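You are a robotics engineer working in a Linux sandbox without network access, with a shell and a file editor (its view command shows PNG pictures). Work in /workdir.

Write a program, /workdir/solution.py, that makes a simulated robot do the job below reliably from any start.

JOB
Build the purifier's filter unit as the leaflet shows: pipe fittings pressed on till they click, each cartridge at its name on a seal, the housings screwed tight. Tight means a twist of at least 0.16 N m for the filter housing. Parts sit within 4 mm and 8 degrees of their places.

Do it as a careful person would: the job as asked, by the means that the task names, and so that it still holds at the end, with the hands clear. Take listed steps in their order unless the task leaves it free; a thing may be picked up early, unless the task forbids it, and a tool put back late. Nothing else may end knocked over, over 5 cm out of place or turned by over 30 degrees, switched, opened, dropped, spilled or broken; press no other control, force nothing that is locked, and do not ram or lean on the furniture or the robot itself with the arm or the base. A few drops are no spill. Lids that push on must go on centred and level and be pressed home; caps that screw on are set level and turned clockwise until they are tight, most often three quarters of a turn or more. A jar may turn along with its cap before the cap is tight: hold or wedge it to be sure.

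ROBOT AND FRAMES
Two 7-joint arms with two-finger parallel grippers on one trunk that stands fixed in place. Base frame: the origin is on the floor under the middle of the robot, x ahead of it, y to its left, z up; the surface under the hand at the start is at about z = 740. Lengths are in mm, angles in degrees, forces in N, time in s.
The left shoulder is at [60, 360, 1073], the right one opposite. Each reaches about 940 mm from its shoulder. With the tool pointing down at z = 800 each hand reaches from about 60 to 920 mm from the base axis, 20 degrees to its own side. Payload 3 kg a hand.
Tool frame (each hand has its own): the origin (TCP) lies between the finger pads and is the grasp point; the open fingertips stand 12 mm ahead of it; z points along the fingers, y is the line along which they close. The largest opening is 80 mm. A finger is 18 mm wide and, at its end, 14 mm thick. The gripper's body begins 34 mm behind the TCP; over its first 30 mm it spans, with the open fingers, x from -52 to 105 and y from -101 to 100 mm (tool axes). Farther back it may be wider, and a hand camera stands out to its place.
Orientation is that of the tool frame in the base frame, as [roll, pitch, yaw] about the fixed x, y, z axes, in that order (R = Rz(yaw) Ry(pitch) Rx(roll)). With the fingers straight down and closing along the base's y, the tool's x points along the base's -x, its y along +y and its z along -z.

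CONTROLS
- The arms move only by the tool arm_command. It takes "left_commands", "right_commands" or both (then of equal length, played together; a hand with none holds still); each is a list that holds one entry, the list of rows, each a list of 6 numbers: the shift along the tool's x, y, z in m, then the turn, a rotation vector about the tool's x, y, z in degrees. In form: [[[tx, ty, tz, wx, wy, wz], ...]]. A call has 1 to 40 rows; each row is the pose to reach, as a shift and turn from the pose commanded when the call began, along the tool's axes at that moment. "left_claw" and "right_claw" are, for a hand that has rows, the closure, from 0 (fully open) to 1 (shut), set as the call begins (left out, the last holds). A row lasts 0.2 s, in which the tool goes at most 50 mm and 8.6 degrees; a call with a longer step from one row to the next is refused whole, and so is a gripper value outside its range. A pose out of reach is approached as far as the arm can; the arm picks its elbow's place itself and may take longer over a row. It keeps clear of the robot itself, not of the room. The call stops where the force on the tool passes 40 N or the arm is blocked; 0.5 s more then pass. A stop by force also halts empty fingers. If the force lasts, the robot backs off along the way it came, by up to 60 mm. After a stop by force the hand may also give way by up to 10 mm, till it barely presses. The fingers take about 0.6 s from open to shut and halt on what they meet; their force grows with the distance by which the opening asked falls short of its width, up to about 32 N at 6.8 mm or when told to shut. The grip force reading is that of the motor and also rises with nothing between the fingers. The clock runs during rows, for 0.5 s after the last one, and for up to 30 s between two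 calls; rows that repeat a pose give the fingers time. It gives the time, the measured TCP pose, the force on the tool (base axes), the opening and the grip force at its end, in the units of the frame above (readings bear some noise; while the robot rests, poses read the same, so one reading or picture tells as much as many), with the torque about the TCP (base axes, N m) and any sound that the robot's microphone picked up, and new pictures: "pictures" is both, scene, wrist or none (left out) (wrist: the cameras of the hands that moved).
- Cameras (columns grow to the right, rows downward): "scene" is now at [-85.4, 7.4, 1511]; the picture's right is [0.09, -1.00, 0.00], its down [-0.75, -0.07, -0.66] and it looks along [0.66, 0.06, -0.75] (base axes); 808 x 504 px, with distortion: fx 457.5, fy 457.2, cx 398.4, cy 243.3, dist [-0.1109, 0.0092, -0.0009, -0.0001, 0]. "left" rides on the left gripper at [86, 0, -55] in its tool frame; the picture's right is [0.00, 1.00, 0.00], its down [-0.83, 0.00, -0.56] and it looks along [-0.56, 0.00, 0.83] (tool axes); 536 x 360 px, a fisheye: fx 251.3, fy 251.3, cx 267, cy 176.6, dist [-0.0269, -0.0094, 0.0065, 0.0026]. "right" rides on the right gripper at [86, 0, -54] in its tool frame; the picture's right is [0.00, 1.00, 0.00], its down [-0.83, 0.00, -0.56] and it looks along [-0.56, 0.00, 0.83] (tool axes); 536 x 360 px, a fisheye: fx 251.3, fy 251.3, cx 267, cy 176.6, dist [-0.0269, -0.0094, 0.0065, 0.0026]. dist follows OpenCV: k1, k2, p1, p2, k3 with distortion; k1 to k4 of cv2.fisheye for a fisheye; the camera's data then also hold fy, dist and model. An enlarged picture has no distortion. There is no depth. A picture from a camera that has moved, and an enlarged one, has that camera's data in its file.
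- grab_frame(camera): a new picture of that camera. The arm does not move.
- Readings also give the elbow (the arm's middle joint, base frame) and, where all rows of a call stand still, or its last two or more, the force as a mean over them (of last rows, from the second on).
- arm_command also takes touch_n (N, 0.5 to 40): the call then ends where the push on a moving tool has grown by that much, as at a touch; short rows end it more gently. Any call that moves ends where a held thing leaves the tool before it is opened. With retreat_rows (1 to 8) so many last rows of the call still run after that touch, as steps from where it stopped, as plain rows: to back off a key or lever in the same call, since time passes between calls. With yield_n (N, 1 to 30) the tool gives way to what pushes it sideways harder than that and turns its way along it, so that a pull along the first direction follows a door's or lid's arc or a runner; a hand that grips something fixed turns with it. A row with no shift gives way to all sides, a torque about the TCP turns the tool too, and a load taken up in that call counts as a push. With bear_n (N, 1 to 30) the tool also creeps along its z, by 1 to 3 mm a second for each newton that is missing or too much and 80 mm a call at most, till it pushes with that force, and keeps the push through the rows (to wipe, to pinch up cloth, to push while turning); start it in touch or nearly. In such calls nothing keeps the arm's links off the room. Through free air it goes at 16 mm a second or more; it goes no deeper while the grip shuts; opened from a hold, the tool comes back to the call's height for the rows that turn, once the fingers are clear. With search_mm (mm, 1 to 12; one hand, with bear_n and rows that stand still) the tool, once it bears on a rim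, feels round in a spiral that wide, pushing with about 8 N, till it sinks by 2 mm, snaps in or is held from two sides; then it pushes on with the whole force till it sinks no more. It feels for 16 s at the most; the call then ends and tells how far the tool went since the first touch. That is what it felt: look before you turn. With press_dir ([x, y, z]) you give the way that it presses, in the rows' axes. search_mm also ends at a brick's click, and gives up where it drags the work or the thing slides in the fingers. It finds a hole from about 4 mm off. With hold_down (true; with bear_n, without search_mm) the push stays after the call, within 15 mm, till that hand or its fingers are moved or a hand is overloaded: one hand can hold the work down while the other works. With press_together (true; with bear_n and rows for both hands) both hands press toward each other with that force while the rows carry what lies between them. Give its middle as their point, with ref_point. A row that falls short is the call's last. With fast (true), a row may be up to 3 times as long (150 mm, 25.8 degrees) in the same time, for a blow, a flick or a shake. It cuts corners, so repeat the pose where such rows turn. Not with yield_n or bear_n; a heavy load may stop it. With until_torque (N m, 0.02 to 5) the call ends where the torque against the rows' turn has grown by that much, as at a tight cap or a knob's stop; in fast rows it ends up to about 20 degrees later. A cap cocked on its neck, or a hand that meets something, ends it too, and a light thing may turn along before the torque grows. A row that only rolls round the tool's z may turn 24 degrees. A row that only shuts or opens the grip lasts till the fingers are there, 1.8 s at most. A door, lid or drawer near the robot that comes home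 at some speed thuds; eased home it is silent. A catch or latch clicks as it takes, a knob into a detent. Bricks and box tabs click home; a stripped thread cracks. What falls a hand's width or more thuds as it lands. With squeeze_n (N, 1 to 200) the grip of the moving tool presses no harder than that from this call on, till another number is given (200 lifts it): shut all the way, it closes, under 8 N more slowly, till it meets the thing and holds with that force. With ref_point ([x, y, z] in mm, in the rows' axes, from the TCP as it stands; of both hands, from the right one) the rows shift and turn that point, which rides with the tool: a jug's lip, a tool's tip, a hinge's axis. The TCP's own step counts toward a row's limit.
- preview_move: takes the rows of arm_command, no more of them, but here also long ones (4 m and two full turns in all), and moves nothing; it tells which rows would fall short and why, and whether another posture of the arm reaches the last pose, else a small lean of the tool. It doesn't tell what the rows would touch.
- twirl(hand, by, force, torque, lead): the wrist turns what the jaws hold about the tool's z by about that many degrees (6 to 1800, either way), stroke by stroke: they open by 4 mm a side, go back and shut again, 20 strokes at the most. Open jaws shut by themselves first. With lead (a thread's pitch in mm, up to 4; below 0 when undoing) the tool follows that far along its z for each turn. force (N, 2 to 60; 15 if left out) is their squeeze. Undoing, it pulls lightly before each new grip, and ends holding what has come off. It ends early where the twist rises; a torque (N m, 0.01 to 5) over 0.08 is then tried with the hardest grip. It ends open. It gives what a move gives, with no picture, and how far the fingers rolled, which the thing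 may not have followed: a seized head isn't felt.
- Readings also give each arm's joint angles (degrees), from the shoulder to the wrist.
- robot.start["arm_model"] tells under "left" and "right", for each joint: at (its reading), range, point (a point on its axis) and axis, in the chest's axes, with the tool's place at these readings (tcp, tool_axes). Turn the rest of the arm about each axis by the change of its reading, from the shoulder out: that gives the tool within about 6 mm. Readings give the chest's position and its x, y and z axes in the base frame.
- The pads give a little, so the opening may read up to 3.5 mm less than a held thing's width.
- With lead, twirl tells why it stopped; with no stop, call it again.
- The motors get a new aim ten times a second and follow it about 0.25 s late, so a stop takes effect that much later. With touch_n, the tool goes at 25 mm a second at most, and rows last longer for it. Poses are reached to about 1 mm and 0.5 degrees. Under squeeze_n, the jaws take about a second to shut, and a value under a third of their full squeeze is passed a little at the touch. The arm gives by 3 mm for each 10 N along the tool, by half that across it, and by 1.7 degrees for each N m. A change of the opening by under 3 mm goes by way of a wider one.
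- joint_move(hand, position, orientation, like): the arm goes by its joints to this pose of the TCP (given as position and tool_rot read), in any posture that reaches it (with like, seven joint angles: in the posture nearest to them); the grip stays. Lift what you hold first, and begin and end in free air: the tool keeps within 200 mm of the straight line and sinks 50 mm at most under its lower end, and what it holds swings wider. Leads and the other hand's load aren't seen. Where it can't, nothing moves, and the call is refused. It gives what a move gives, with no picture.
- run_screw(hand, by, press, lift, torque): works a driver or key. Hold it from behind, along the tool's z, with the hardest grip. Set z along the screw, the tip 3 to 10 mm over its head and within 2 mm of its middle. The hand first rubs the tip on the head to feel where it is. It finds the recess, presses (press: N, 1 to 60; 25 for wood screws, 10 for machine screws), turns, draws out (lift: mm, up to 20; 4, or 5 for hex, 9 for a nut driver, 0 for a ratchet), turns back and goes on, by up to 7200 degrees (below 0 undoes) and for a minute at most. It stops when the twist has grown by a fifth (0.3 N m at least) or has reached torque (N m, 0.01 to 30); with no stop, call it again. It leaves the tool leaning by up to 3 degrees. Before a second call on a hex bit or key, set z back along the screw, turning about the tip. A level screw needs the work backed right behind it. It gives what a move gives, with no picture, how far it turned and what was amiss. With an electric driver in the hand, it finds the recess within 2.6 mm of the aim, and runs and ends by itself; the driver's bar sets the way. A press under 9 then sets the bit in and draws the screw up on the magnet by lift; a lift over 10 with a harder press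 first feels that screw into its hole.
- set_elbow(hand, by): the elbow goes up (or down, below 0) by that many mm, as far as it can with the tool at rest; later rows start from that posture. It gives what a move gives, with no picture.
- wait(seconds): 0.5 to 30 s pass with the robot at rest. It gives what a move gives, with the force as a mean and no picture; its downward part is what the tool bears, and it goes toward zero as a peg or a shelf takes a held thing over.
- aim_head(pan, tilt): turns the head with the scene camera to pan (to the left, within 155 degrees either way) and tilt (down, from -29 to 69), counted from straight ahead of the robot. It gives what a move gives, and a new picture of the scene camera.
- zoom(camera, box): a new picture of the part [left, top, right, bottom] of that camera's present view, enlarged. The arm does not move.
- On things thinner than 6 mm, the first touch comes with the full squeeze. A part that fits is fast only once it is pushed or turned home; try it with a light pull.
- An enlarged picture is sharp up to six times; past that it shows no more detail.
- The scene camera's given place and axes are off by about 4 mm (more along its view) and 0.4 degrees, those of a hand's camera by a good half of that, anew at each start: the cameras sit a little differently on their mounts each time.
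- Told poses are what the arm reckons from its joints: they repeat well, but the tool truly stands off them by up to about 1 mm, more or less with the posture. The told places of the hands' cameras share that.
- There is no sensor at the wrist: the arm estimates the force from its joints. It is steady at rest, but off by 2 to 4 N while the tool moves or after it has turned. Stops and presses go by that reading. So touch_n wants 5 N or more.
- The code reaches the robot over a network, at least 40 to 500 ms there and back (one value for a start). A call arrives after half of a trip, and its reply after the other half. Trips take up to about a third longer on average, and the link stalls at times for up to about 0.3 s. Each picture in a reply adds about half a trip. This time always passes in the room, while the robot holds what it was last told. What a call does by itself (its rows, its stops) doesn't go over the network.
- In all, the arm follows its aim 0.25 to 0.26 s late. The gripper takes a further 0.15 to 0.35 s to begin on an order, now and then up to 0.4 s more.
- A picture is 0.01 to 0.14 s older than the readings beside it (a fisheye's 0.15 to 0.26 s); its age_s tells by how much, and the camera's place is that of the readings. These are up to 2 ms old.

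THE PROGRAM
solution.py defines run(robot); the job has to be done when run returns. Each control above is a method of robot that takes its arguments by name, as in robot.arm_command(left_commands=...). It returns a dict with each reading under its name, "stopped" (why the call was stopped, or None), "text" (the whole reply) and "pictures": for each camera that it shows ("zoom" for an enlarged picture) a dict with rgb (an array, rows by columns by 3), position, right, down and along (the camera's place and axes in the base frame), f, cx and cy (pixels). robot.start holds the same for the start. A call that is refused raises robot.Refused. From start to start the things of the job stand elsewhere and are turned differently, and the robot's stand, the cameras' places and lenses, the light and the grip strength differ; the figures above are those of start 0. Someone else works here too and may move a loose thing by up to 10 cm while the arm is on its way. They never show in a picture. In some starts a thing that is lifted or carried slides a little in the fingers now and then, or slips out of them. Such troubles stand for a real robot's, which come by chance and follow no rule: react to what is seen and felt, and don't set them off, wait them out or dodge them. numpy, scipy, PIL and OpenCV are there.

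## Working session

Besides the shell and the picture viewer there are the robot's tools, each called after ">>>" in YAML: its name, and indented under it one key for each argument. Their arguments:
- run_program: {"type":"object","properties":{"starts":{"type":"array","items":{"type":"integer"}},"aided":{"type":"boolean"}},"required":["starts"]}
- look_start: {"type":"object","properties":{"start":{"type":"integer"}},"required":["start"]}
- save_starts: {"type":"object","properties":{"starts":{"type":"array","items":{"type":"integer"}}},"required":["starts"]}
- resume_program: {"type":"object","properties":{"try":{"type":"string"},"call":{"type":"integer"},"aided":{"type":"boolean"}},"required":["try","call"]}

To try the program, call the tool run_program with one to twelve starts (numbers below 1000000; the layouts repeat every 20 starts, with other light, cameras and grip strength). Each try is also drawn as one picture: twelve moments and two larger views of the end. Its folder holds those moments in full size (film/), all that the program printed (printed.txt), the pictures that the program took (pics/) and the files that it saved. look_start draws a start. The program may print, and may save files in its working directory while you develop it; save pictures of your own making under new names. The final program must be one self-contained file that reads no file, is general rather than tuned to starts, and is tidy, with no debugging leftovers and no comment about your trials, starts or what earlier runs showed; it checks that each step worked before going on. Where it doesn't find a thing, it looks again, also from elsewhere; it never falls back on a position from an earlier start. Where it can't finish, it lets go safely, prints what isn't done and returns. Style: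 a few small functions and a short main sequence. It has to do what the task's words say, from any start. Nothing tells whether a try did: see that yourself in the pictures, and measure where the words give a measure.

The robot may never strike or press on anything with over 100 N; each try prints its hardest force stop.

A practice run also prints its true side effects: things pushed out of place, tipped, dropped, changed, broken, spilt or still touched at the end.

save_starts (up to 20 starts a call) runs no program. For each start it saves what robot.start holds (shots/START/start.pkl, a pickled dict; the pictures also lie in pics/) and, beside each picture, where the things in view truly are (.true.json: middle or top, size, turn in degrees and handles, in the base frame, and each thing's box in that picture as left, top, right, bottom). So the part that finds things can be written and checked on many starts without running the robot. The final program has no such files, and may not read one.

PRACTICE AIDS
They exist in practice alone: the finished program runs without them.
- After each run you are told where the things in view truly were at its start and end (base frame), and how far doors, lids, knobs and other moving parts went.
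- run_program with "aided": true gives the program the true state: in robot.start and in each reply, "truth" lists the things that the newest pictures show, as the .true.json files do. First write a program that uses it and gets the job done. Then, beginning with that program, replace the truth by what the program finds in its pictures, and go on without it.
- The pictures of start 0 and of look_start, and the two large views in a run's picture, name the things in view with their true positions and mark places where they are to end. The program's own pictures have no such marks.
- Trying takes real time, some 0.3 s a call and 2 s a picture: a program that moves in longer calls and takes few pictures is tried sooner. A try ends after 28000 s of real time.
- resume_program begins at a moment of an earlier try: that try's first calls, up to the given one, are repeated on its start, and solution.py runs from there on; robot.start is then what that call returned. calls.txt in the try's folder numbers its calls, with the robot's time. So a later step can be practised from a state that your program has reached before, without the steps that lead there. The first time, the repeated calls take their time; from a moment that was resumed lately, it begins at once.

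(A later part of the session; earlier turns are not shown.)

View /workdir/dev/a.png

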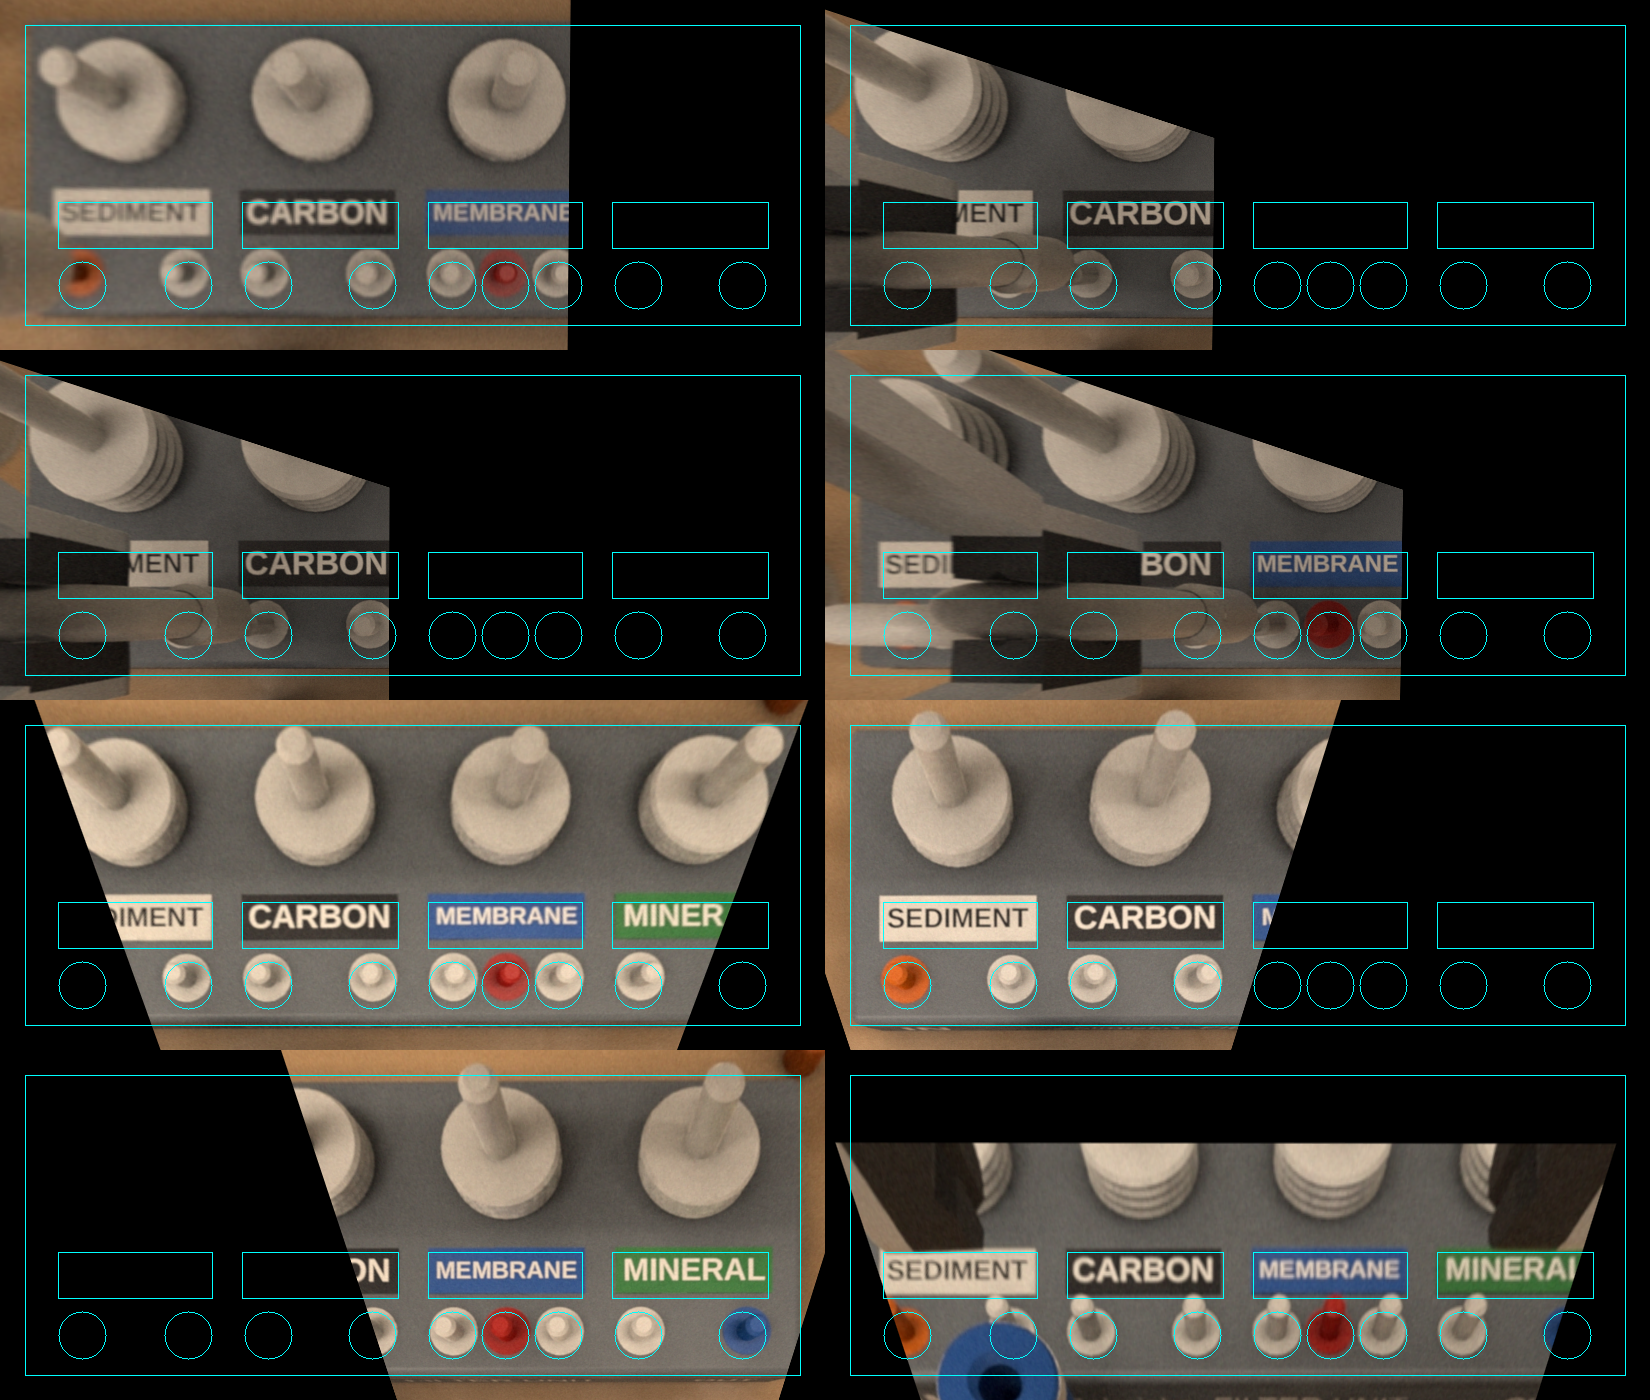

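```bash
cd /workdir/dev; ls; wc -l p*.py; cat build.sh; cat p1_geometry.py
```

```text
a.png
all.py
b.png
build.sh
c.png
cam.py
e1.py
e2.py
e3.py
e4.py
e5.py
e6.py
hook.py
lib0.py
m0.png
m1.png
m2.png
m3.png
m4.png
mont.py
p1_geometry.py
p2_vision.py
p3_finding.py
p4_world.py
p5_arm.py
p6_planning.py
p7_work.py
sub.py
t1.py
t10.py
t11.py
t12.py
t13.py
t2.py
t3.py
t4.py
t5.py
t6.py
t7.py
t8.py
t9.py
tools.py
v.py
  230 p1_geometry.py
  224 p2_vision.py
   99 p3_finding.py
  106 p4_world.py
  134 p5_arm.py
  138 p6_planning.py
  376 p7_work.py
 1307 total
#!/bin/bash
cd /workdir; cat dev/p[1-9]_*.py > solution.py
if [ -n "$1" ]; then sed "s/__LIMIT__/$1/" dev/hook.py >> solution.py; fi
python3 -c "import solution" && wc -l solution.py
"""Builds the purifier's filter unit in the leaflet's order.

Lengths are in mm, angles in degrees, and poses are 4 x 4 matrices. Parts are found by matching
their outlines in pictures; grasps are chosen against a model of the hand and all known things.
"""
import re
from dataclasses import dataclass
from functools import cache, cached_property
from itertools import product

import cv2
import numpy as np
from scipy import ndimage
from scipy.spatial import ConvexHull, cKDTree
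from scipy.spatial.transform import Rotation

TABLE = 740.0


# ---------------------------------------------------------------- poses

def shift(x=0.0, y=0.0, z=0.0):
    pose = np.eye(4)
    pose[:3, 3] = x, y, z
    return pose


def turn(x=0.0, y=0.0, z=0.0):
    """The pose that turns by this rotation vector."""
    pose = np.eye(4)
    pose[:3, :3] = Rotation.from_rotvec([x, y, z], degrees=True).as_matrix()
    return pose


def raised(pose, height):
    """The pose moved straight up or down to this height."""
    return shift(z=height - pose[2, 3]) @ pose


def inverse(pose):
    return np.linalg.inv(pose)


def apply(pose, points):
    return np.asarray(points, float) @ pose[:3, :3].T + pose[:3, 3]


def rotvec(pose):
    return Rotation.from_matrix(pose[:3, :3]).as_rotvec(degrees=True)


def bearing(vector):
    return np.degrees(np.arctan2(vector[1], vector[0]))


def wrap(angle):
    return (angle + 180) % 360 - 180


def apart(a, b):
    """Level distance between two poses."""
    return np.hypot(*(a[:2, 3] - b[:2, 3]))


def pointing_down(yaw=0.0, tilt=0.0):
    """Tool orientation with the fingers down; a positive tilt lowers the camera's side."""
    return turn(z=yaw) @ turn(y=180 - tilt)


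# ---------------------------------------------------------------- shapes

def ring(radius, z=0.0, x=0.0, y=0.0, count=24):
    angle = np.arange(count) * 2 * np.pi / count
    return np.c_[x + radius * np.cos(angle), y + radius * np.sin(angle), np.full(count, z)]


def lathe(*profile, x=0.0, y=0.0):
    """A convex solid of revolution from (height, radius) pairs."""
    return np.vstack([ring(radius, z, x, y) for z, radius in profile])


def block(xs, ys, zs):
    return np.stack(np.meshgrid(xs, ys, zs, indexing='ij'), -1).reshape(-1, 3).astype(float)


def rectangle(x0, x1, y0, y1, z):
    return np.array([[x0, y0, z], [x1, y0, z], [x1, y1, z], [x0, y1, z]], float)


class Shape:
    """A union of convex solids, with flat marks whose edges show from their upper side."""

    def __init__(self, solids, marks=()):
        self.solids, self.marks = list(solids), list(marks)
        self.faces = [np.unique(ConvexHull(s).equations.round(4), axis=0) for s in self.solids]
        self.corners = np.vstack(self.solids)
        self.low, self.high = self.corners.min(0), self.corners.max(0)
        self.centre, self.top = (self.low + self.high) / 2, self.high[2]
        self.radius = np.linalg.norm(self.corners - self.centre, axis=1).max()

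    def depth(self, points):
        """How far each point lies inside the shape; below zero outside."""
        return np.max([-(points @ faces[:, :3].T + faces[:, 3]).max(1) for faces in self.faces], 0)

    def grid(self, spacing):
        counts = np.ceil((self.high - self.low) / spacing).astype(int) + 1
        return block(*map(np.linspace, self.low, self.high, counts))

    @cached_property
    def core(self):
        """A few points well inside, where the picture must show the thing's colour."""
        points = self.grid(self.radius / 12)
        depth = self.depth(points)
        points = points[depth > min(3, depth.max() - 0.01)]
        return np.random.default_rng(0).permutation(points)[:60]

    @cached_property
    def skin(self):
        """Points on and just under the surface, for telling how near other things come."""
        spacing = np.clip(self.radius / 8, 4, 12)
        points = self.grid(spacing)
        depth = self.depth(points)
        return np.vstack([points[(depth > -1) & (depth < spacing)], self.corners[::3]])

    def hides(self, eye, points):
        """Which points lie behind a solid as seen from the eye (all in the shape's frame)."""
        rays, hidden = points - eye, np.zeros(len(points), bool)
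        miss = np.linalg.norm(np.cross(rays, self.centre - eye), axis=1)
        near = miss < self.radius * np.linalg.norm(rays, axis=1)
        for faces in self.faces if near.any() else ():
            height = faces[:, :3] @ eye + faces[:, 3] + 0.3
            slope = rays[near] @ faces[:, :3].T
            meet = -height / np.where(abs(slope) < 1e-9, 1e-9, slope)
            enter = np.where(slope < 0, meet, 0).max(1)
            hidden[near] |= enter < np.where(slope >= 0, meet, 1).min(1)
        return hidden


def socket(x=0.0):
    return lathe((0, 8.5), (14, 8.5), (16.5, 6), x=x)


def link_shape():
    bend = [apply(shift(8, 0, 20) @ turn(y=-a), ring(6, x=8)) for a in (0, 30, 60, 90)]
    path = [ring(6, 14, x=16)] + bend
    path += [section * [-1, 1, 1] for section in path[::-1]]
    return Shape([socket(-16), socket(16)] + [np.vstack(pair) for pair in zip(path, path[1:])])


def elbow_shape():
    along_x = shift(z=27) @ turn(y=90)
    return Shape([socket(), lathe((14, 6.5), (29.8, 6.5), (32.6, 3.7)),
                  apply(along_x, lathe((0, 5.8), (13.8, 5.8))),
                  apply(along_x, lathe((13, 5), (15.8, 5)))])


@cache
def finger_shape(gap):
    """Both fingers at this opening, in the tool frame."""
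    half = gap / 2
    tip = block((-10, 10), (half, half + 14), (-8, 12))
    shank = np.vstack([block((-10, 10), (half + 4, half + 15), (-6,)),
                       block((-12, 12), (half + 12, half + 28), (-34,))])
    return Shape([tip, shank, tip * [1, -1, 1], shank * [1, -1, 1]])


PALM = Shape([block((-31, 31), (-107, 107), (-120, -33))])
HAND = Shape(PALM.solids + [block((-56, -20), (-45, 45), (-88, -44)),
                            block((20, 110), (-20, 20), (-105, -46)),
                            lathe((-250, 90), (-120, 90))])
PAD_CORNER = np.array([10.0, 8.0, -7.6])
DECK, BOSS_TOP, POST_TOP, PIN_TOP = 28.0, 40.0, 68.0, 37.0
POSTS, POST_ROW = (-111, -37, 37, 111), 22.0
PINS, PIN_ROW = (-132, -90, -58, -16, 16, 37, 58, 90, 132), -44.0
LABEL_ROW = -20.0

BASE = Shape(
    [np.vstack([block((-155, 155), (-60, 60), (0, DECK - 2)),
                block((-153, 153), (-58, 58), (DECK,))])]
    + [lathe((DECK, 22), (BOSS_TOP, 22), x=x, y=POST_ROW) for x in POSTS]
    + [lathe((BOSS_TOP, 6), (POST_TOP, 6), x=x, y=POST_ROW) for x in POSTS]
    + [lathe((DECK, 4), (PIN_TOP, 4), x=x, y=PIN_ROW) for x in PINS],
    [rectangle(x - 31, x + 31, LABEL_ROW - 9, LABEL_ROW + 9, DECK) for x in POSTS]
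    + [ring(9.5, DECK, x, PIN_ROW) for x in PINS]
    + [ring(22, BOSS_TOP, x, POST_ROW) for x in POSTS])

LEAFLET = Shape([apply(turn(y=28), block((0, 14), (-210, 210), (0, 297)))],
                [apply(turn(y=-62), rectangle(12.5, 79, -190, -11, 0))])
CARTRIDGE = Shape([lathe((0, 17), (1, 18), (71, 18), (72, 17))])
ELBOW = elbow_shape()


@dataclass(eq=False)
class Kind:
    """A kind of part. Its period is the turn after which it looks the same, 0 for round ones."""
    name: str
    shape: Shape
    colour: str
    period: int
    grip_height: float
    grip_width: float
    seats: list
    ledge: float = 0.0


def on_pins(*places, yaw=0):
    return [shift(x, PIN_ROW, DECK) @ turn(z=yaw) for x in places]


def on_posts(height, places=POSTS):
    return [shift(x, POST_ROW, height) for x in places]


FITTINGS = [
    Kind('link pipe', link_shape(), 'white', 180, 28, 12, on_pins(-74, 0, 74)),
    Kind('orange elbow', ELBOW, 'orange', 360, 27, 13, on_pins(-132, yaw=-90)),
    Kind('blue elbow', ELBOW, 'blue', 360, 27, 13, on_pins(132, yaw=-90)),
    Kind('restrictor', Shape([socket(), lathe((14, 7), (47.7, 7), (50, 5)), lathe((49, 5.3), (51.6, 5.3))]),
         'red', 0, 42, 14, on_pins(37)),
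]
SEAL = Kind('seal', Shape([lathe((0, 13), (1, 14), (9, 14), (10, 13))]), 'red', 0, 13.5, 28,
            on_posts(BOSS_TOP))
CARTRIDGES = [
    Kind(name + ' cartridge', CARTRIDGE, colour, 0, 63, 36, on_posts(BOSS_TOP + 10, [x]))
    for name, colour, x in zip(('sediment', 'carbon', 'membrane', 'mineral'),
                               ('white', 'black', 'blue', 'green'), POSTS)]
HOUSING = Kind('housing', Shape([lathe((0, 26), (101, 26), (104, 23)), lathe((104, 16.5), (120, 16.5))],
                                [ring(16.3, 120)]), 'white', 0, 118.5, 33, on_posts(DECK), 105)
KINDS = FITTINGS + [SEAL] + CARTRIDGES + [HOUSING]
BOSS = Kind('base', Shape([lathe((DECK, 22), (BOSS_TOP, 22))]), 'white', 360, 41.5, 44, [], DECK)
```

```bash
cd /workdir/dev; cat p2_vision.py p3_finding.py
```

```text
# ---------------------------------------------------------------- pictures

WOOD = np.array([0.60, 0.445, 0.30], np.float32)


class View:
    """An undistorted picture with its camera's pose."""

    def __init__(self, rgb, pose, focal, centre):
        self.rgb, self.pose, self.focal, self.centre = rgb, pose, focal, np.array(centre, float)
        self.eye = pose[:3, 3]

    def seen_from(self, frame):
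        return View(self.rgb, inverse(frame) @ self.pose, self.focal, self.centre)

    def shrunk(self, factor):
        rgb = cv2.resize(self.rgb, None, fx=factor, fy=factor, interpolation=cv2.INTER_AREA)
        return View(rgb, self.pose, self.focal * factor, (self.centre + 0.5) * factor - 0.5)

    def project(self, points):
        local = (points - self.eye) @ self.pose[:3, :3]
        return self.centre + self.focal * local[..., :2] / np.maximum(local[..., 2:], 1.0)

    def scale(self, point):
        """Pixels to the mm at this point."""
        return self.focal / max((point - self.eye) @ self.pose[:3, 2], 20.0)

    def holds(self, pixels, margin=2):
        return np.all((pixels >= margin) & (pixels < np.array(self.rgb.shape[1::-1]) - margin), -1)

    def shows(self, colour, points):
        """How much the picture has this colour at each point of a 2-D array of points."""
        return sample(self.colours[colour], self.project(points))

    @cached_property
    def colours(self):
        """For each colour of the kit, how much each pixel looks like it, from 0 to 1."""
        def above(values, limit, width):
            return np.clip((values - limit) / width + 0.5, 0, 1)

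        red, green, blue = cv2.split(np.log(cv2.GaussianBlur(self.rgb, (0, 0), 0.8) + 0.02))
        warm, cool, light = red - green, blue - green, (red + green + blue) / 3
        plain = above(0.44, warm - cool, 0.16) * above(warm, -0.25, 0.1) * above(0.25, cool, 0.1)
        return {
            'red': above(warm, 0.6, 0.2) * above(cool + 0.6 * warm, -0.05, 0.2),
            'orange': above(warm, 0.52, 0.15) * above(-0.05, cool + 0.6 * warm, 0.2),
            'blue': above(cool, 0.25, 0.15) * above(-0.15, warm, 0.15),
            'green': above(-0.25, warm, 0.15) * above(-0.15, cool, 0.15),
            'black': above(-1.65, light, 0.3) * above(0.3, abs(warm), 0.15) * above(0.4, abs(cool), 0.15),
            'white': plain * above(light, -1.45, 0.3),
            'wood': above(0.14, abs(warm - 0.29), 0.08) * above(0.18, abs(cool + 0.38), 0.08),
        }

    @cached_property
    def tones(self):
        """Brightness and two tints, weighted so that shadows count for little."""
        weights = np.float32([[0.35, 1.5, -0.5], [0.35, 0, 1.0], [0.35, -1.5, -0.5]])
        return np.log(self.rgb + 0.1) @ weights

    @cached_property
    def edges(self):
        """Doubled-angle direction of the colour edges, of length 1 where they are strong."""
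        tones = cv2.GaussianBlur(self.tones, (0, 0), 0.9)
        dx, dy = (cv2.Sobel(tones, -1, *order, scale=1 / 8) for order in ((1, 0), (0, 1)))
        xx, yy, xy = (cv2.GaussianBlur((a * b).sum(2), (0, 0), 0.7)
                      for a, b in ((dx, dx), (dy, dy), (dx, dy)))
        return np.dstack([xx - yy, 2 * xy]) / (xx + yy + 0.035 ** 2)[..., None]


def camera_pose(picture):
    pose = shift(*picture['position'])
    axes = np.c_[picture['right'], picture['down'], picture['along']]
    pose[:3, :3] = Rotation.from_matrix(axes).as_matrix()
    return pose


class Camera:
    """Takes enlarged pictures; its first one sets the colour balance by the wooden table top."""

    def __init__(self, robot, name):
        self.robot, self.name, self.lens = robot, name, robot.start['pictures'][name]
        self.error, self.gain = np.eye(4), None

    def take(self, box):
        size = self.lens['rgb'].shape[1::-1]
        box = [int(edge) for edge in np.clip(box, 0, size * 2)]
        picture = self.robot.zoom(camera=self.name, box=box)['pictures']['zoom']
        rgb = picture['rgb'].astype(np.float32) / 255
        if self.gain is None:
            hue, saturation, value = cv2.split(cv2.cvtColor(cv2.blur(rgb, (5, 5)), cv2.COLOR_RGB2HSV))
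            wood = (abs(hue - 31) < 13) & (abs(saturation - 0.5) < 0.19) & (value > 0.15)
            self.gain = WOOD / np.median(rgb[wood], 0) if wood.any() else np.float32(1)
        return View(rgb * self.gain, camera_pose(picture) @ self.error, picture['f'],
                    (picture['cx'], picture['cy']))


def sample(image, pixels):
    """Values of an image at a 2-D array of pixel positions; zero outside."""
    pieces = np.array_split(pixels.astype(np.float32), len(pixels) // 30000 + 1)
    return np.concatenate([cv2.remap(image, piece, None, cv2.INTER_LINEAR) for piece in pieces])


def unhidden(view, points, screens):
    """Which points are in the picture and not behind any of the (shape, pose) screens."""
    keep = view.holds(view.project(points))
    for shape, pose in screens:
        back = inverse(pose)
        keep[keep] = ~shape.hides(apply(back, view.eye), apply(back, points[keep]))
    return keep


# ---------------------------------------------------------------- fitting outlines

def along_loop(points, pixels, step):
    """Evenly spaced points on a closed curve, with the curve's normals in the picture."""
    sides = np.roll(pixels, -1, 0) - pixels
    lengths = np.hypot(*sides.T) + 1e-9
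    ends = np.cumsum(lengths)
    at = np.arange(step / 2, min(ends[-1], 3000 * step), step)
    side = np.searchsorted(ends, at)
    share = 1 - (ends[side] - at) / lengths[side]
    spots = points[side] + share[:, None] * (np.roll(points, -1, 0) - points)[side]
    return spots, (sides / lengths[:, None])[side] @ [[0, -1], [1, 0]]


def outline(view, shape, pose, step=1.5, screens=()):
    """Points on the shape's visible edges (in the view's frame) and their picture normals."""
    step = max(step * view.scale(apply(pose, shape.centre)), 1.5)
    hulls, loops = [], []
    for solid in shape.solids:
        points = apply(pose, solid)
        pixels = view.project(points)
        order = cv2.convexHull(pixels.astype(np.float32), returnPoints=False).ravel()
        hulls.append(pixels[order])
        loops.append(along_loop(points[order], pixels[order], step))
    rim = sum(len(spots) for spots, _ in loops)
    for mark in (apply(pose, mark) for mark in shape.marks):
        if np.cross(mark[1] - mark[0], mark[2] - mark[1]) @ (view.eye - mark[0]) > 0:
            loops.append(along_loop(mark, view.project(mark), step))
    points, normals = (np.vstack(column) for column in zip(*loops))
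    keep = unhidden(view, points, screens)
    keep[rim:] &= unhidden(view, points[rim:], [(shape, pose)])
    just_outside = view.project(points[:rim]) + 0.05 * step * normals[:rim]
    for hull in hulls:
        outward = (np.roll(hull, -1, 0) - hull) @ [[0, -1], [1, 0]]
        keep[:rim] &= (just_outside @ outward.T - (hull * outward).sum(1)).max(1) > 0
    return points[keep], normals[keep]


def find_edges(view, pixels, normals, reach):
    """Distance to the best edge along each normal, and that edge's strength."""
    blur = max(0.7, reach / 12)
    offsets = np.arange(-reach - 3 * blur, reach + 3 * blur + 0.01, blur / 2)
    lines = pixels[:, None] + offsets[:, None] * normals[:, None]
    beside = (normals @ [[0, -1], [1, 0]])[:, None] * blur
    colours = sum(sample(view.tones, lines + k * beside) for k in (-1.5, 0, 1.5)) / 3
    colours = cv2.GaussianBlur(colours, (13, 1), 2)
    slope = np.linalg.norm(np.gradient(colours, axis=1), axis=2) * 5
    slope *= view.holds(lines, 3 * blur)
    peaks = (slope >= np.roll(slope, 1, 1)) & (slope > np.roll(slope, -1, 1))
    merit = np.sqrt(slope) * peaks * (abs(offsets) <= reach) * np.exp(-(offsets / reach) ** 2)
    best, rows = np.clip(merit.argmax(1), 1, len(offsets) - 2), np.arange(len(pixels))
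    before, peak, after = (slope[rows, best + k] for k in (-1, 0, 1))
    fine = np.clip(0.5 * (before - after) / np.minimum(before + after - 2 * peak, -1e-9), -1, 1)
    return offsets[best] + fine * blur / 2, peak * (merit.max(1) > 0)


def fit(sights, pose, spread, reach=4.0, pivot=None, screens=()):
    """Refines a pose on the edges in (view, shape) pairs.

    The spread says how far the pose may be off: along the frame's axes, then about them through
    the pivot. Returns the pose and the share of the visible outline that lies on edges.
    """
    spread = np.maximum(np.r_[spread[:3], np.radians(spread[3:])], 1e-5)
    pivot = pose[:3, 3] if pivot is None else pivot
    start, change, support = pose, np.zeros(6), 0.0
    for stage in (1, 0.6, 0.35, 0.2, 0.12):
        rows, gaps, strengths, slack = [], [], [], []
        for view, shape in sights:
            points, normals = outline(view, shape, pose, shape.radius ** 0.5 / 5, screens)
            if len(points) < 12:
                return start, 0.0
            scale, pixels = view.scale(points.mean(0)), view.project(points)
            width = max(reach * stage * scale, 2.5, 0.8 * scale)
            gap, strength = find_edges(view, pixels, normals, width)
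            pull = np.stack([((view.project(points + 0.1 * axis) - pixels) * normals).sum(1) * 10
                             for axis in np.eye(3)], 1)
            rows.append(np.c_[pull, np.cross(points - pivot, pull)] / scale)
            gaps.append(gap / scale)
            strengths.append(strength)
            slack.append(np.full(len(gap), width / scale / 3))
        rows, gaps, strengths, slack = map(np.concatenate, (rows, gaps, strengths, slack))
        trust, step = np.clip(strengths / 0.12, 0, 1) ** 2, np.zeros(6)
        for _ in range(5):
            weight = trust / (1 + ((gaps - rows @ step) / slack) ** 2) ** 2 / (2 * slack) ** 2
            step = np.linalg.solve((rows.T * weight) @ rows + np.diag(spread ** -2),
                                   rows.T @ (weight * gaps) - change / spread ** 2)
        change += step
        pose = shift(*(pivot + change[:3])) @ turn(*np.degrees(change[3:])) @ shift(*-pivot) @ start
        support = np.mean((abs(gaps - rows @ step) < 1.6 * slack) & (strengths > 0.05))
    return pose, support


def mount_error(view, gap):
    """How far a hand's camera stands from its told place, judged by the open fingers' pads.

    The view is in the tool frame. Each pad's dark side is matched in the plane where it lies.
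    """
    fine, corners = 0.1, []
    z, y = np.meshgrid(np.arange(-22, 24, fine), np.arange(-20, 20, fine), indexing='ij')
    pad = np.zeros((280, 180), np.float32)
    cv2.fillPoly(pad, [np.array([(0, 250), (120, 250), (120, 100), (108, 100), (0, 5)])], 1)
    template = cv2.GaussianBlur(pad, (0, 0), 8) - pad
    template[:30] = template[:, :50] = 0
    for side in (-1, 1):
        plane = np.dstack([np.full_like(z, PAD_CORNER[0]), side * (y + gap / 2 + PAD_CORNER[1]), z])
        light = np.log(sample(view.rgb, view.project(plane)).mean(2) + 0.03)
        light = np.minimum(light, np.percentile(light[130:330, 60:260], 10) + 0.8)
        row, column = cv2.minMaxLoc(cv2.matchTemplate(light, template, cv2.TM_CCORR))[3][::-1]
        corners.append(plane[row + 100, column + 120])
    size = (gap + 2 * PAD_CORNER[1]) / (corners[1][1] - corners[0][1])
    return PAD_CORNER * [1, 0, 1] - view.eye - size * (np.mean(corners, 0) - view.eye)


# ---------------------------------------------------------------- finding things

ON_TABLE = [6, 6, 0, 0, 0, 8]


def table_grid(middle, half, spacing):
    steps = np.arange(-half, half + 0.1, spacing)
    return block(middle[0] + steps, middle[1] + steps, [TABLE])


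def coarse(view, point, scale=0.8):
    """The view shrunk to no more than so many pixels a mm."""
    return view.shrunk(min(1.0, scale / view.scale(point)))


def likeness(view, shape, colour, pose, offsets=np.zeros((1, 3)), screens=()):
    """How well the picture shows the shape at the pose moved by each offset, from 0 to 1."""
    points, normals = outline(view, shape, pose, shape.radius / 12, screens)
    core = apply(pose, shape.core)
    core = core[unhidden(view, core, screens)]
    if len(points) < 8 or len(core) < 8:
        return np.zeros(len(offsets))
    doubled = np.c_[normals[:, 0] ** 2 - normals[:, 1] ** 2, 2 * normals.prod(1)]
    edges = (sample(view.edges, view.project(points + offsets[:, None])) * doubled).sum(2).mean(1)
    return edges * np.minimum(view.shows(colour, core + offsets[:, None]).mean(1) / 0.7, 1)


def in_sight(view, shape, pose, screens):
    return unhidden(view, apply(pose, shape.core), screens).mean()


def guess_base(view):
    """The poses at which the picture best shows the base's coloured labels and rings."""
    marks = [(colour, block(x + np.linspace(-28, 28, 7), LABEL_ROW + np.array([-7, 0, 7]), [DECK]))
             for colour, x in (('blue', POSTS[2]), ('green', POSTS[3]))]
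    marks += [(colour, ring(6, DECK, x, PIN_ROW, 8))
              for colour, x in (('orange', -132), ('red', 37), ('blue', 132))]
    spots, tries = table_grid((650, 0), 550, 4), []
    for colour, label in marks[:2]:
        seeds = spots[view.shows(colour, spots[:, None] + [0, 0, DECK])[:, 0] > 0.4]
        for yaw in range(0, 360, 3) if len(seeds) else ():
            frame = turn(z=yaw) @ shift(*-label.mean(0)[:2])
            score = sum(np.minimum(view.shows(c, apply(frame, p) + seeds[:, None]).mean(1), 0.6)
                        for c, p in marks)
            tries.append((score.max(), shift(*seeds[score.argmax()]) @ frame))
    return [pose for _, pose in sorted(tries, key=lambda entry: -entry[0])[:6]]


def best_shift(view, shape, colour, pose, half, screens=()):
    """The pose moved over the table by up to so far, to where the picture best shows the shape."""
    offsets = table_grid((0, 0), half, 2) * [1, 1, 0]
    score = likeness(coarse(view, pose[:3, 3]), shape, colour, pose, offsets, screens)
    return shift(*offsets[score.argmax()]) @ pose


def find_leaflet(view, base):
    """The leaflet that stands behind the base."""
    view, offsets = coarse(view, base[:3, 3], 0.4), table_grid((0, 0), 130, 4) * [1, 1, 0]
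    tries = []
    for yaw in range(-30, 31, 2):
        pose = shift(*base[:3, 3]) @ turn(z=yaw) @ shift(170)
        score = likeness(view, LEAFLET, 'white', pose, offsets)
        tries.append((score.max(), shift(*offsets[score.argmax()]) @ pose))
    pose = max(tries, key=lambda entry: entry[0])[1]
    return fit([(view, LEAFLET)], pose, ON_TABLE, 8)[0]


def find_parts(view, kind, spots, screens, count):
    """The best (likeness, pose) pairs for parts of a kind standing at any of the table's spots."""
    shape, found = kind.shape, []
    small = coarse(view, spots.mean(0))
    spots = spots[small.shows(kind.colour, spots[:, None] + shape.core[:20]).mean(1) > 0.3]
    if len(spots):
        foot = ring(np.hypot(*shape.corners[:, :2].T).max() + 8, count=12)
        spots = spots[small.shows('wood', spots[:, None] + foot).mean(1) > 0.15]
        spots = spots[unhidden(small, spots + [0, 0, shape.top], screens)]
    scores, yaws = np.zeros(len(spots)), np.zeros(len(spots))
    tiles = np.unique(spots // 60, axis=0, return_inverse=True)[1].ravel()
    for tile, yaw in product(set(tiles), range(0, kind.period or 1, 15)):
        inside = tiles == tile
        middle = spots[inside].mean(0)
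        score = likeness(small, shape, kind.colour, shift(*middle) @ turn(z=yaw), spots[inside] - middle)
        yaws[inside] = np.where(score > scores[inside], yaw, yaws[inside])
        scores[inside] = np.maximum(score, scores[inside])
    while len(found) < count and scores.max(initial=0) > 0.2:
        best = scores.argmax()
        found.append(refine(view, kind, shift(*spots[best]) @ turn(z=yaws[best]), screens))
        scores[np.linalg.norm(spots - spots[best], axis=1) < 16] = 0
    return found


def refine(view, kind, pose, screens, reach=3.0):
    """Fits a standing part near this pose; returns its likeness and its pose."""
    spread = [4, 4, 0, 0, 0, 12 if kind.period else 0]
    pose = fit([(view, kind.shape)], pose, spread, reach, screens=screens)[0]
    score = likeness(coarse(view, pose[:3, 3]), kind.shape, kind.colour, pose, screens=screens)[0]
    return score * min(1.0, in_sight(view, kind.shape, pose, screens) / 0.5), pose
```

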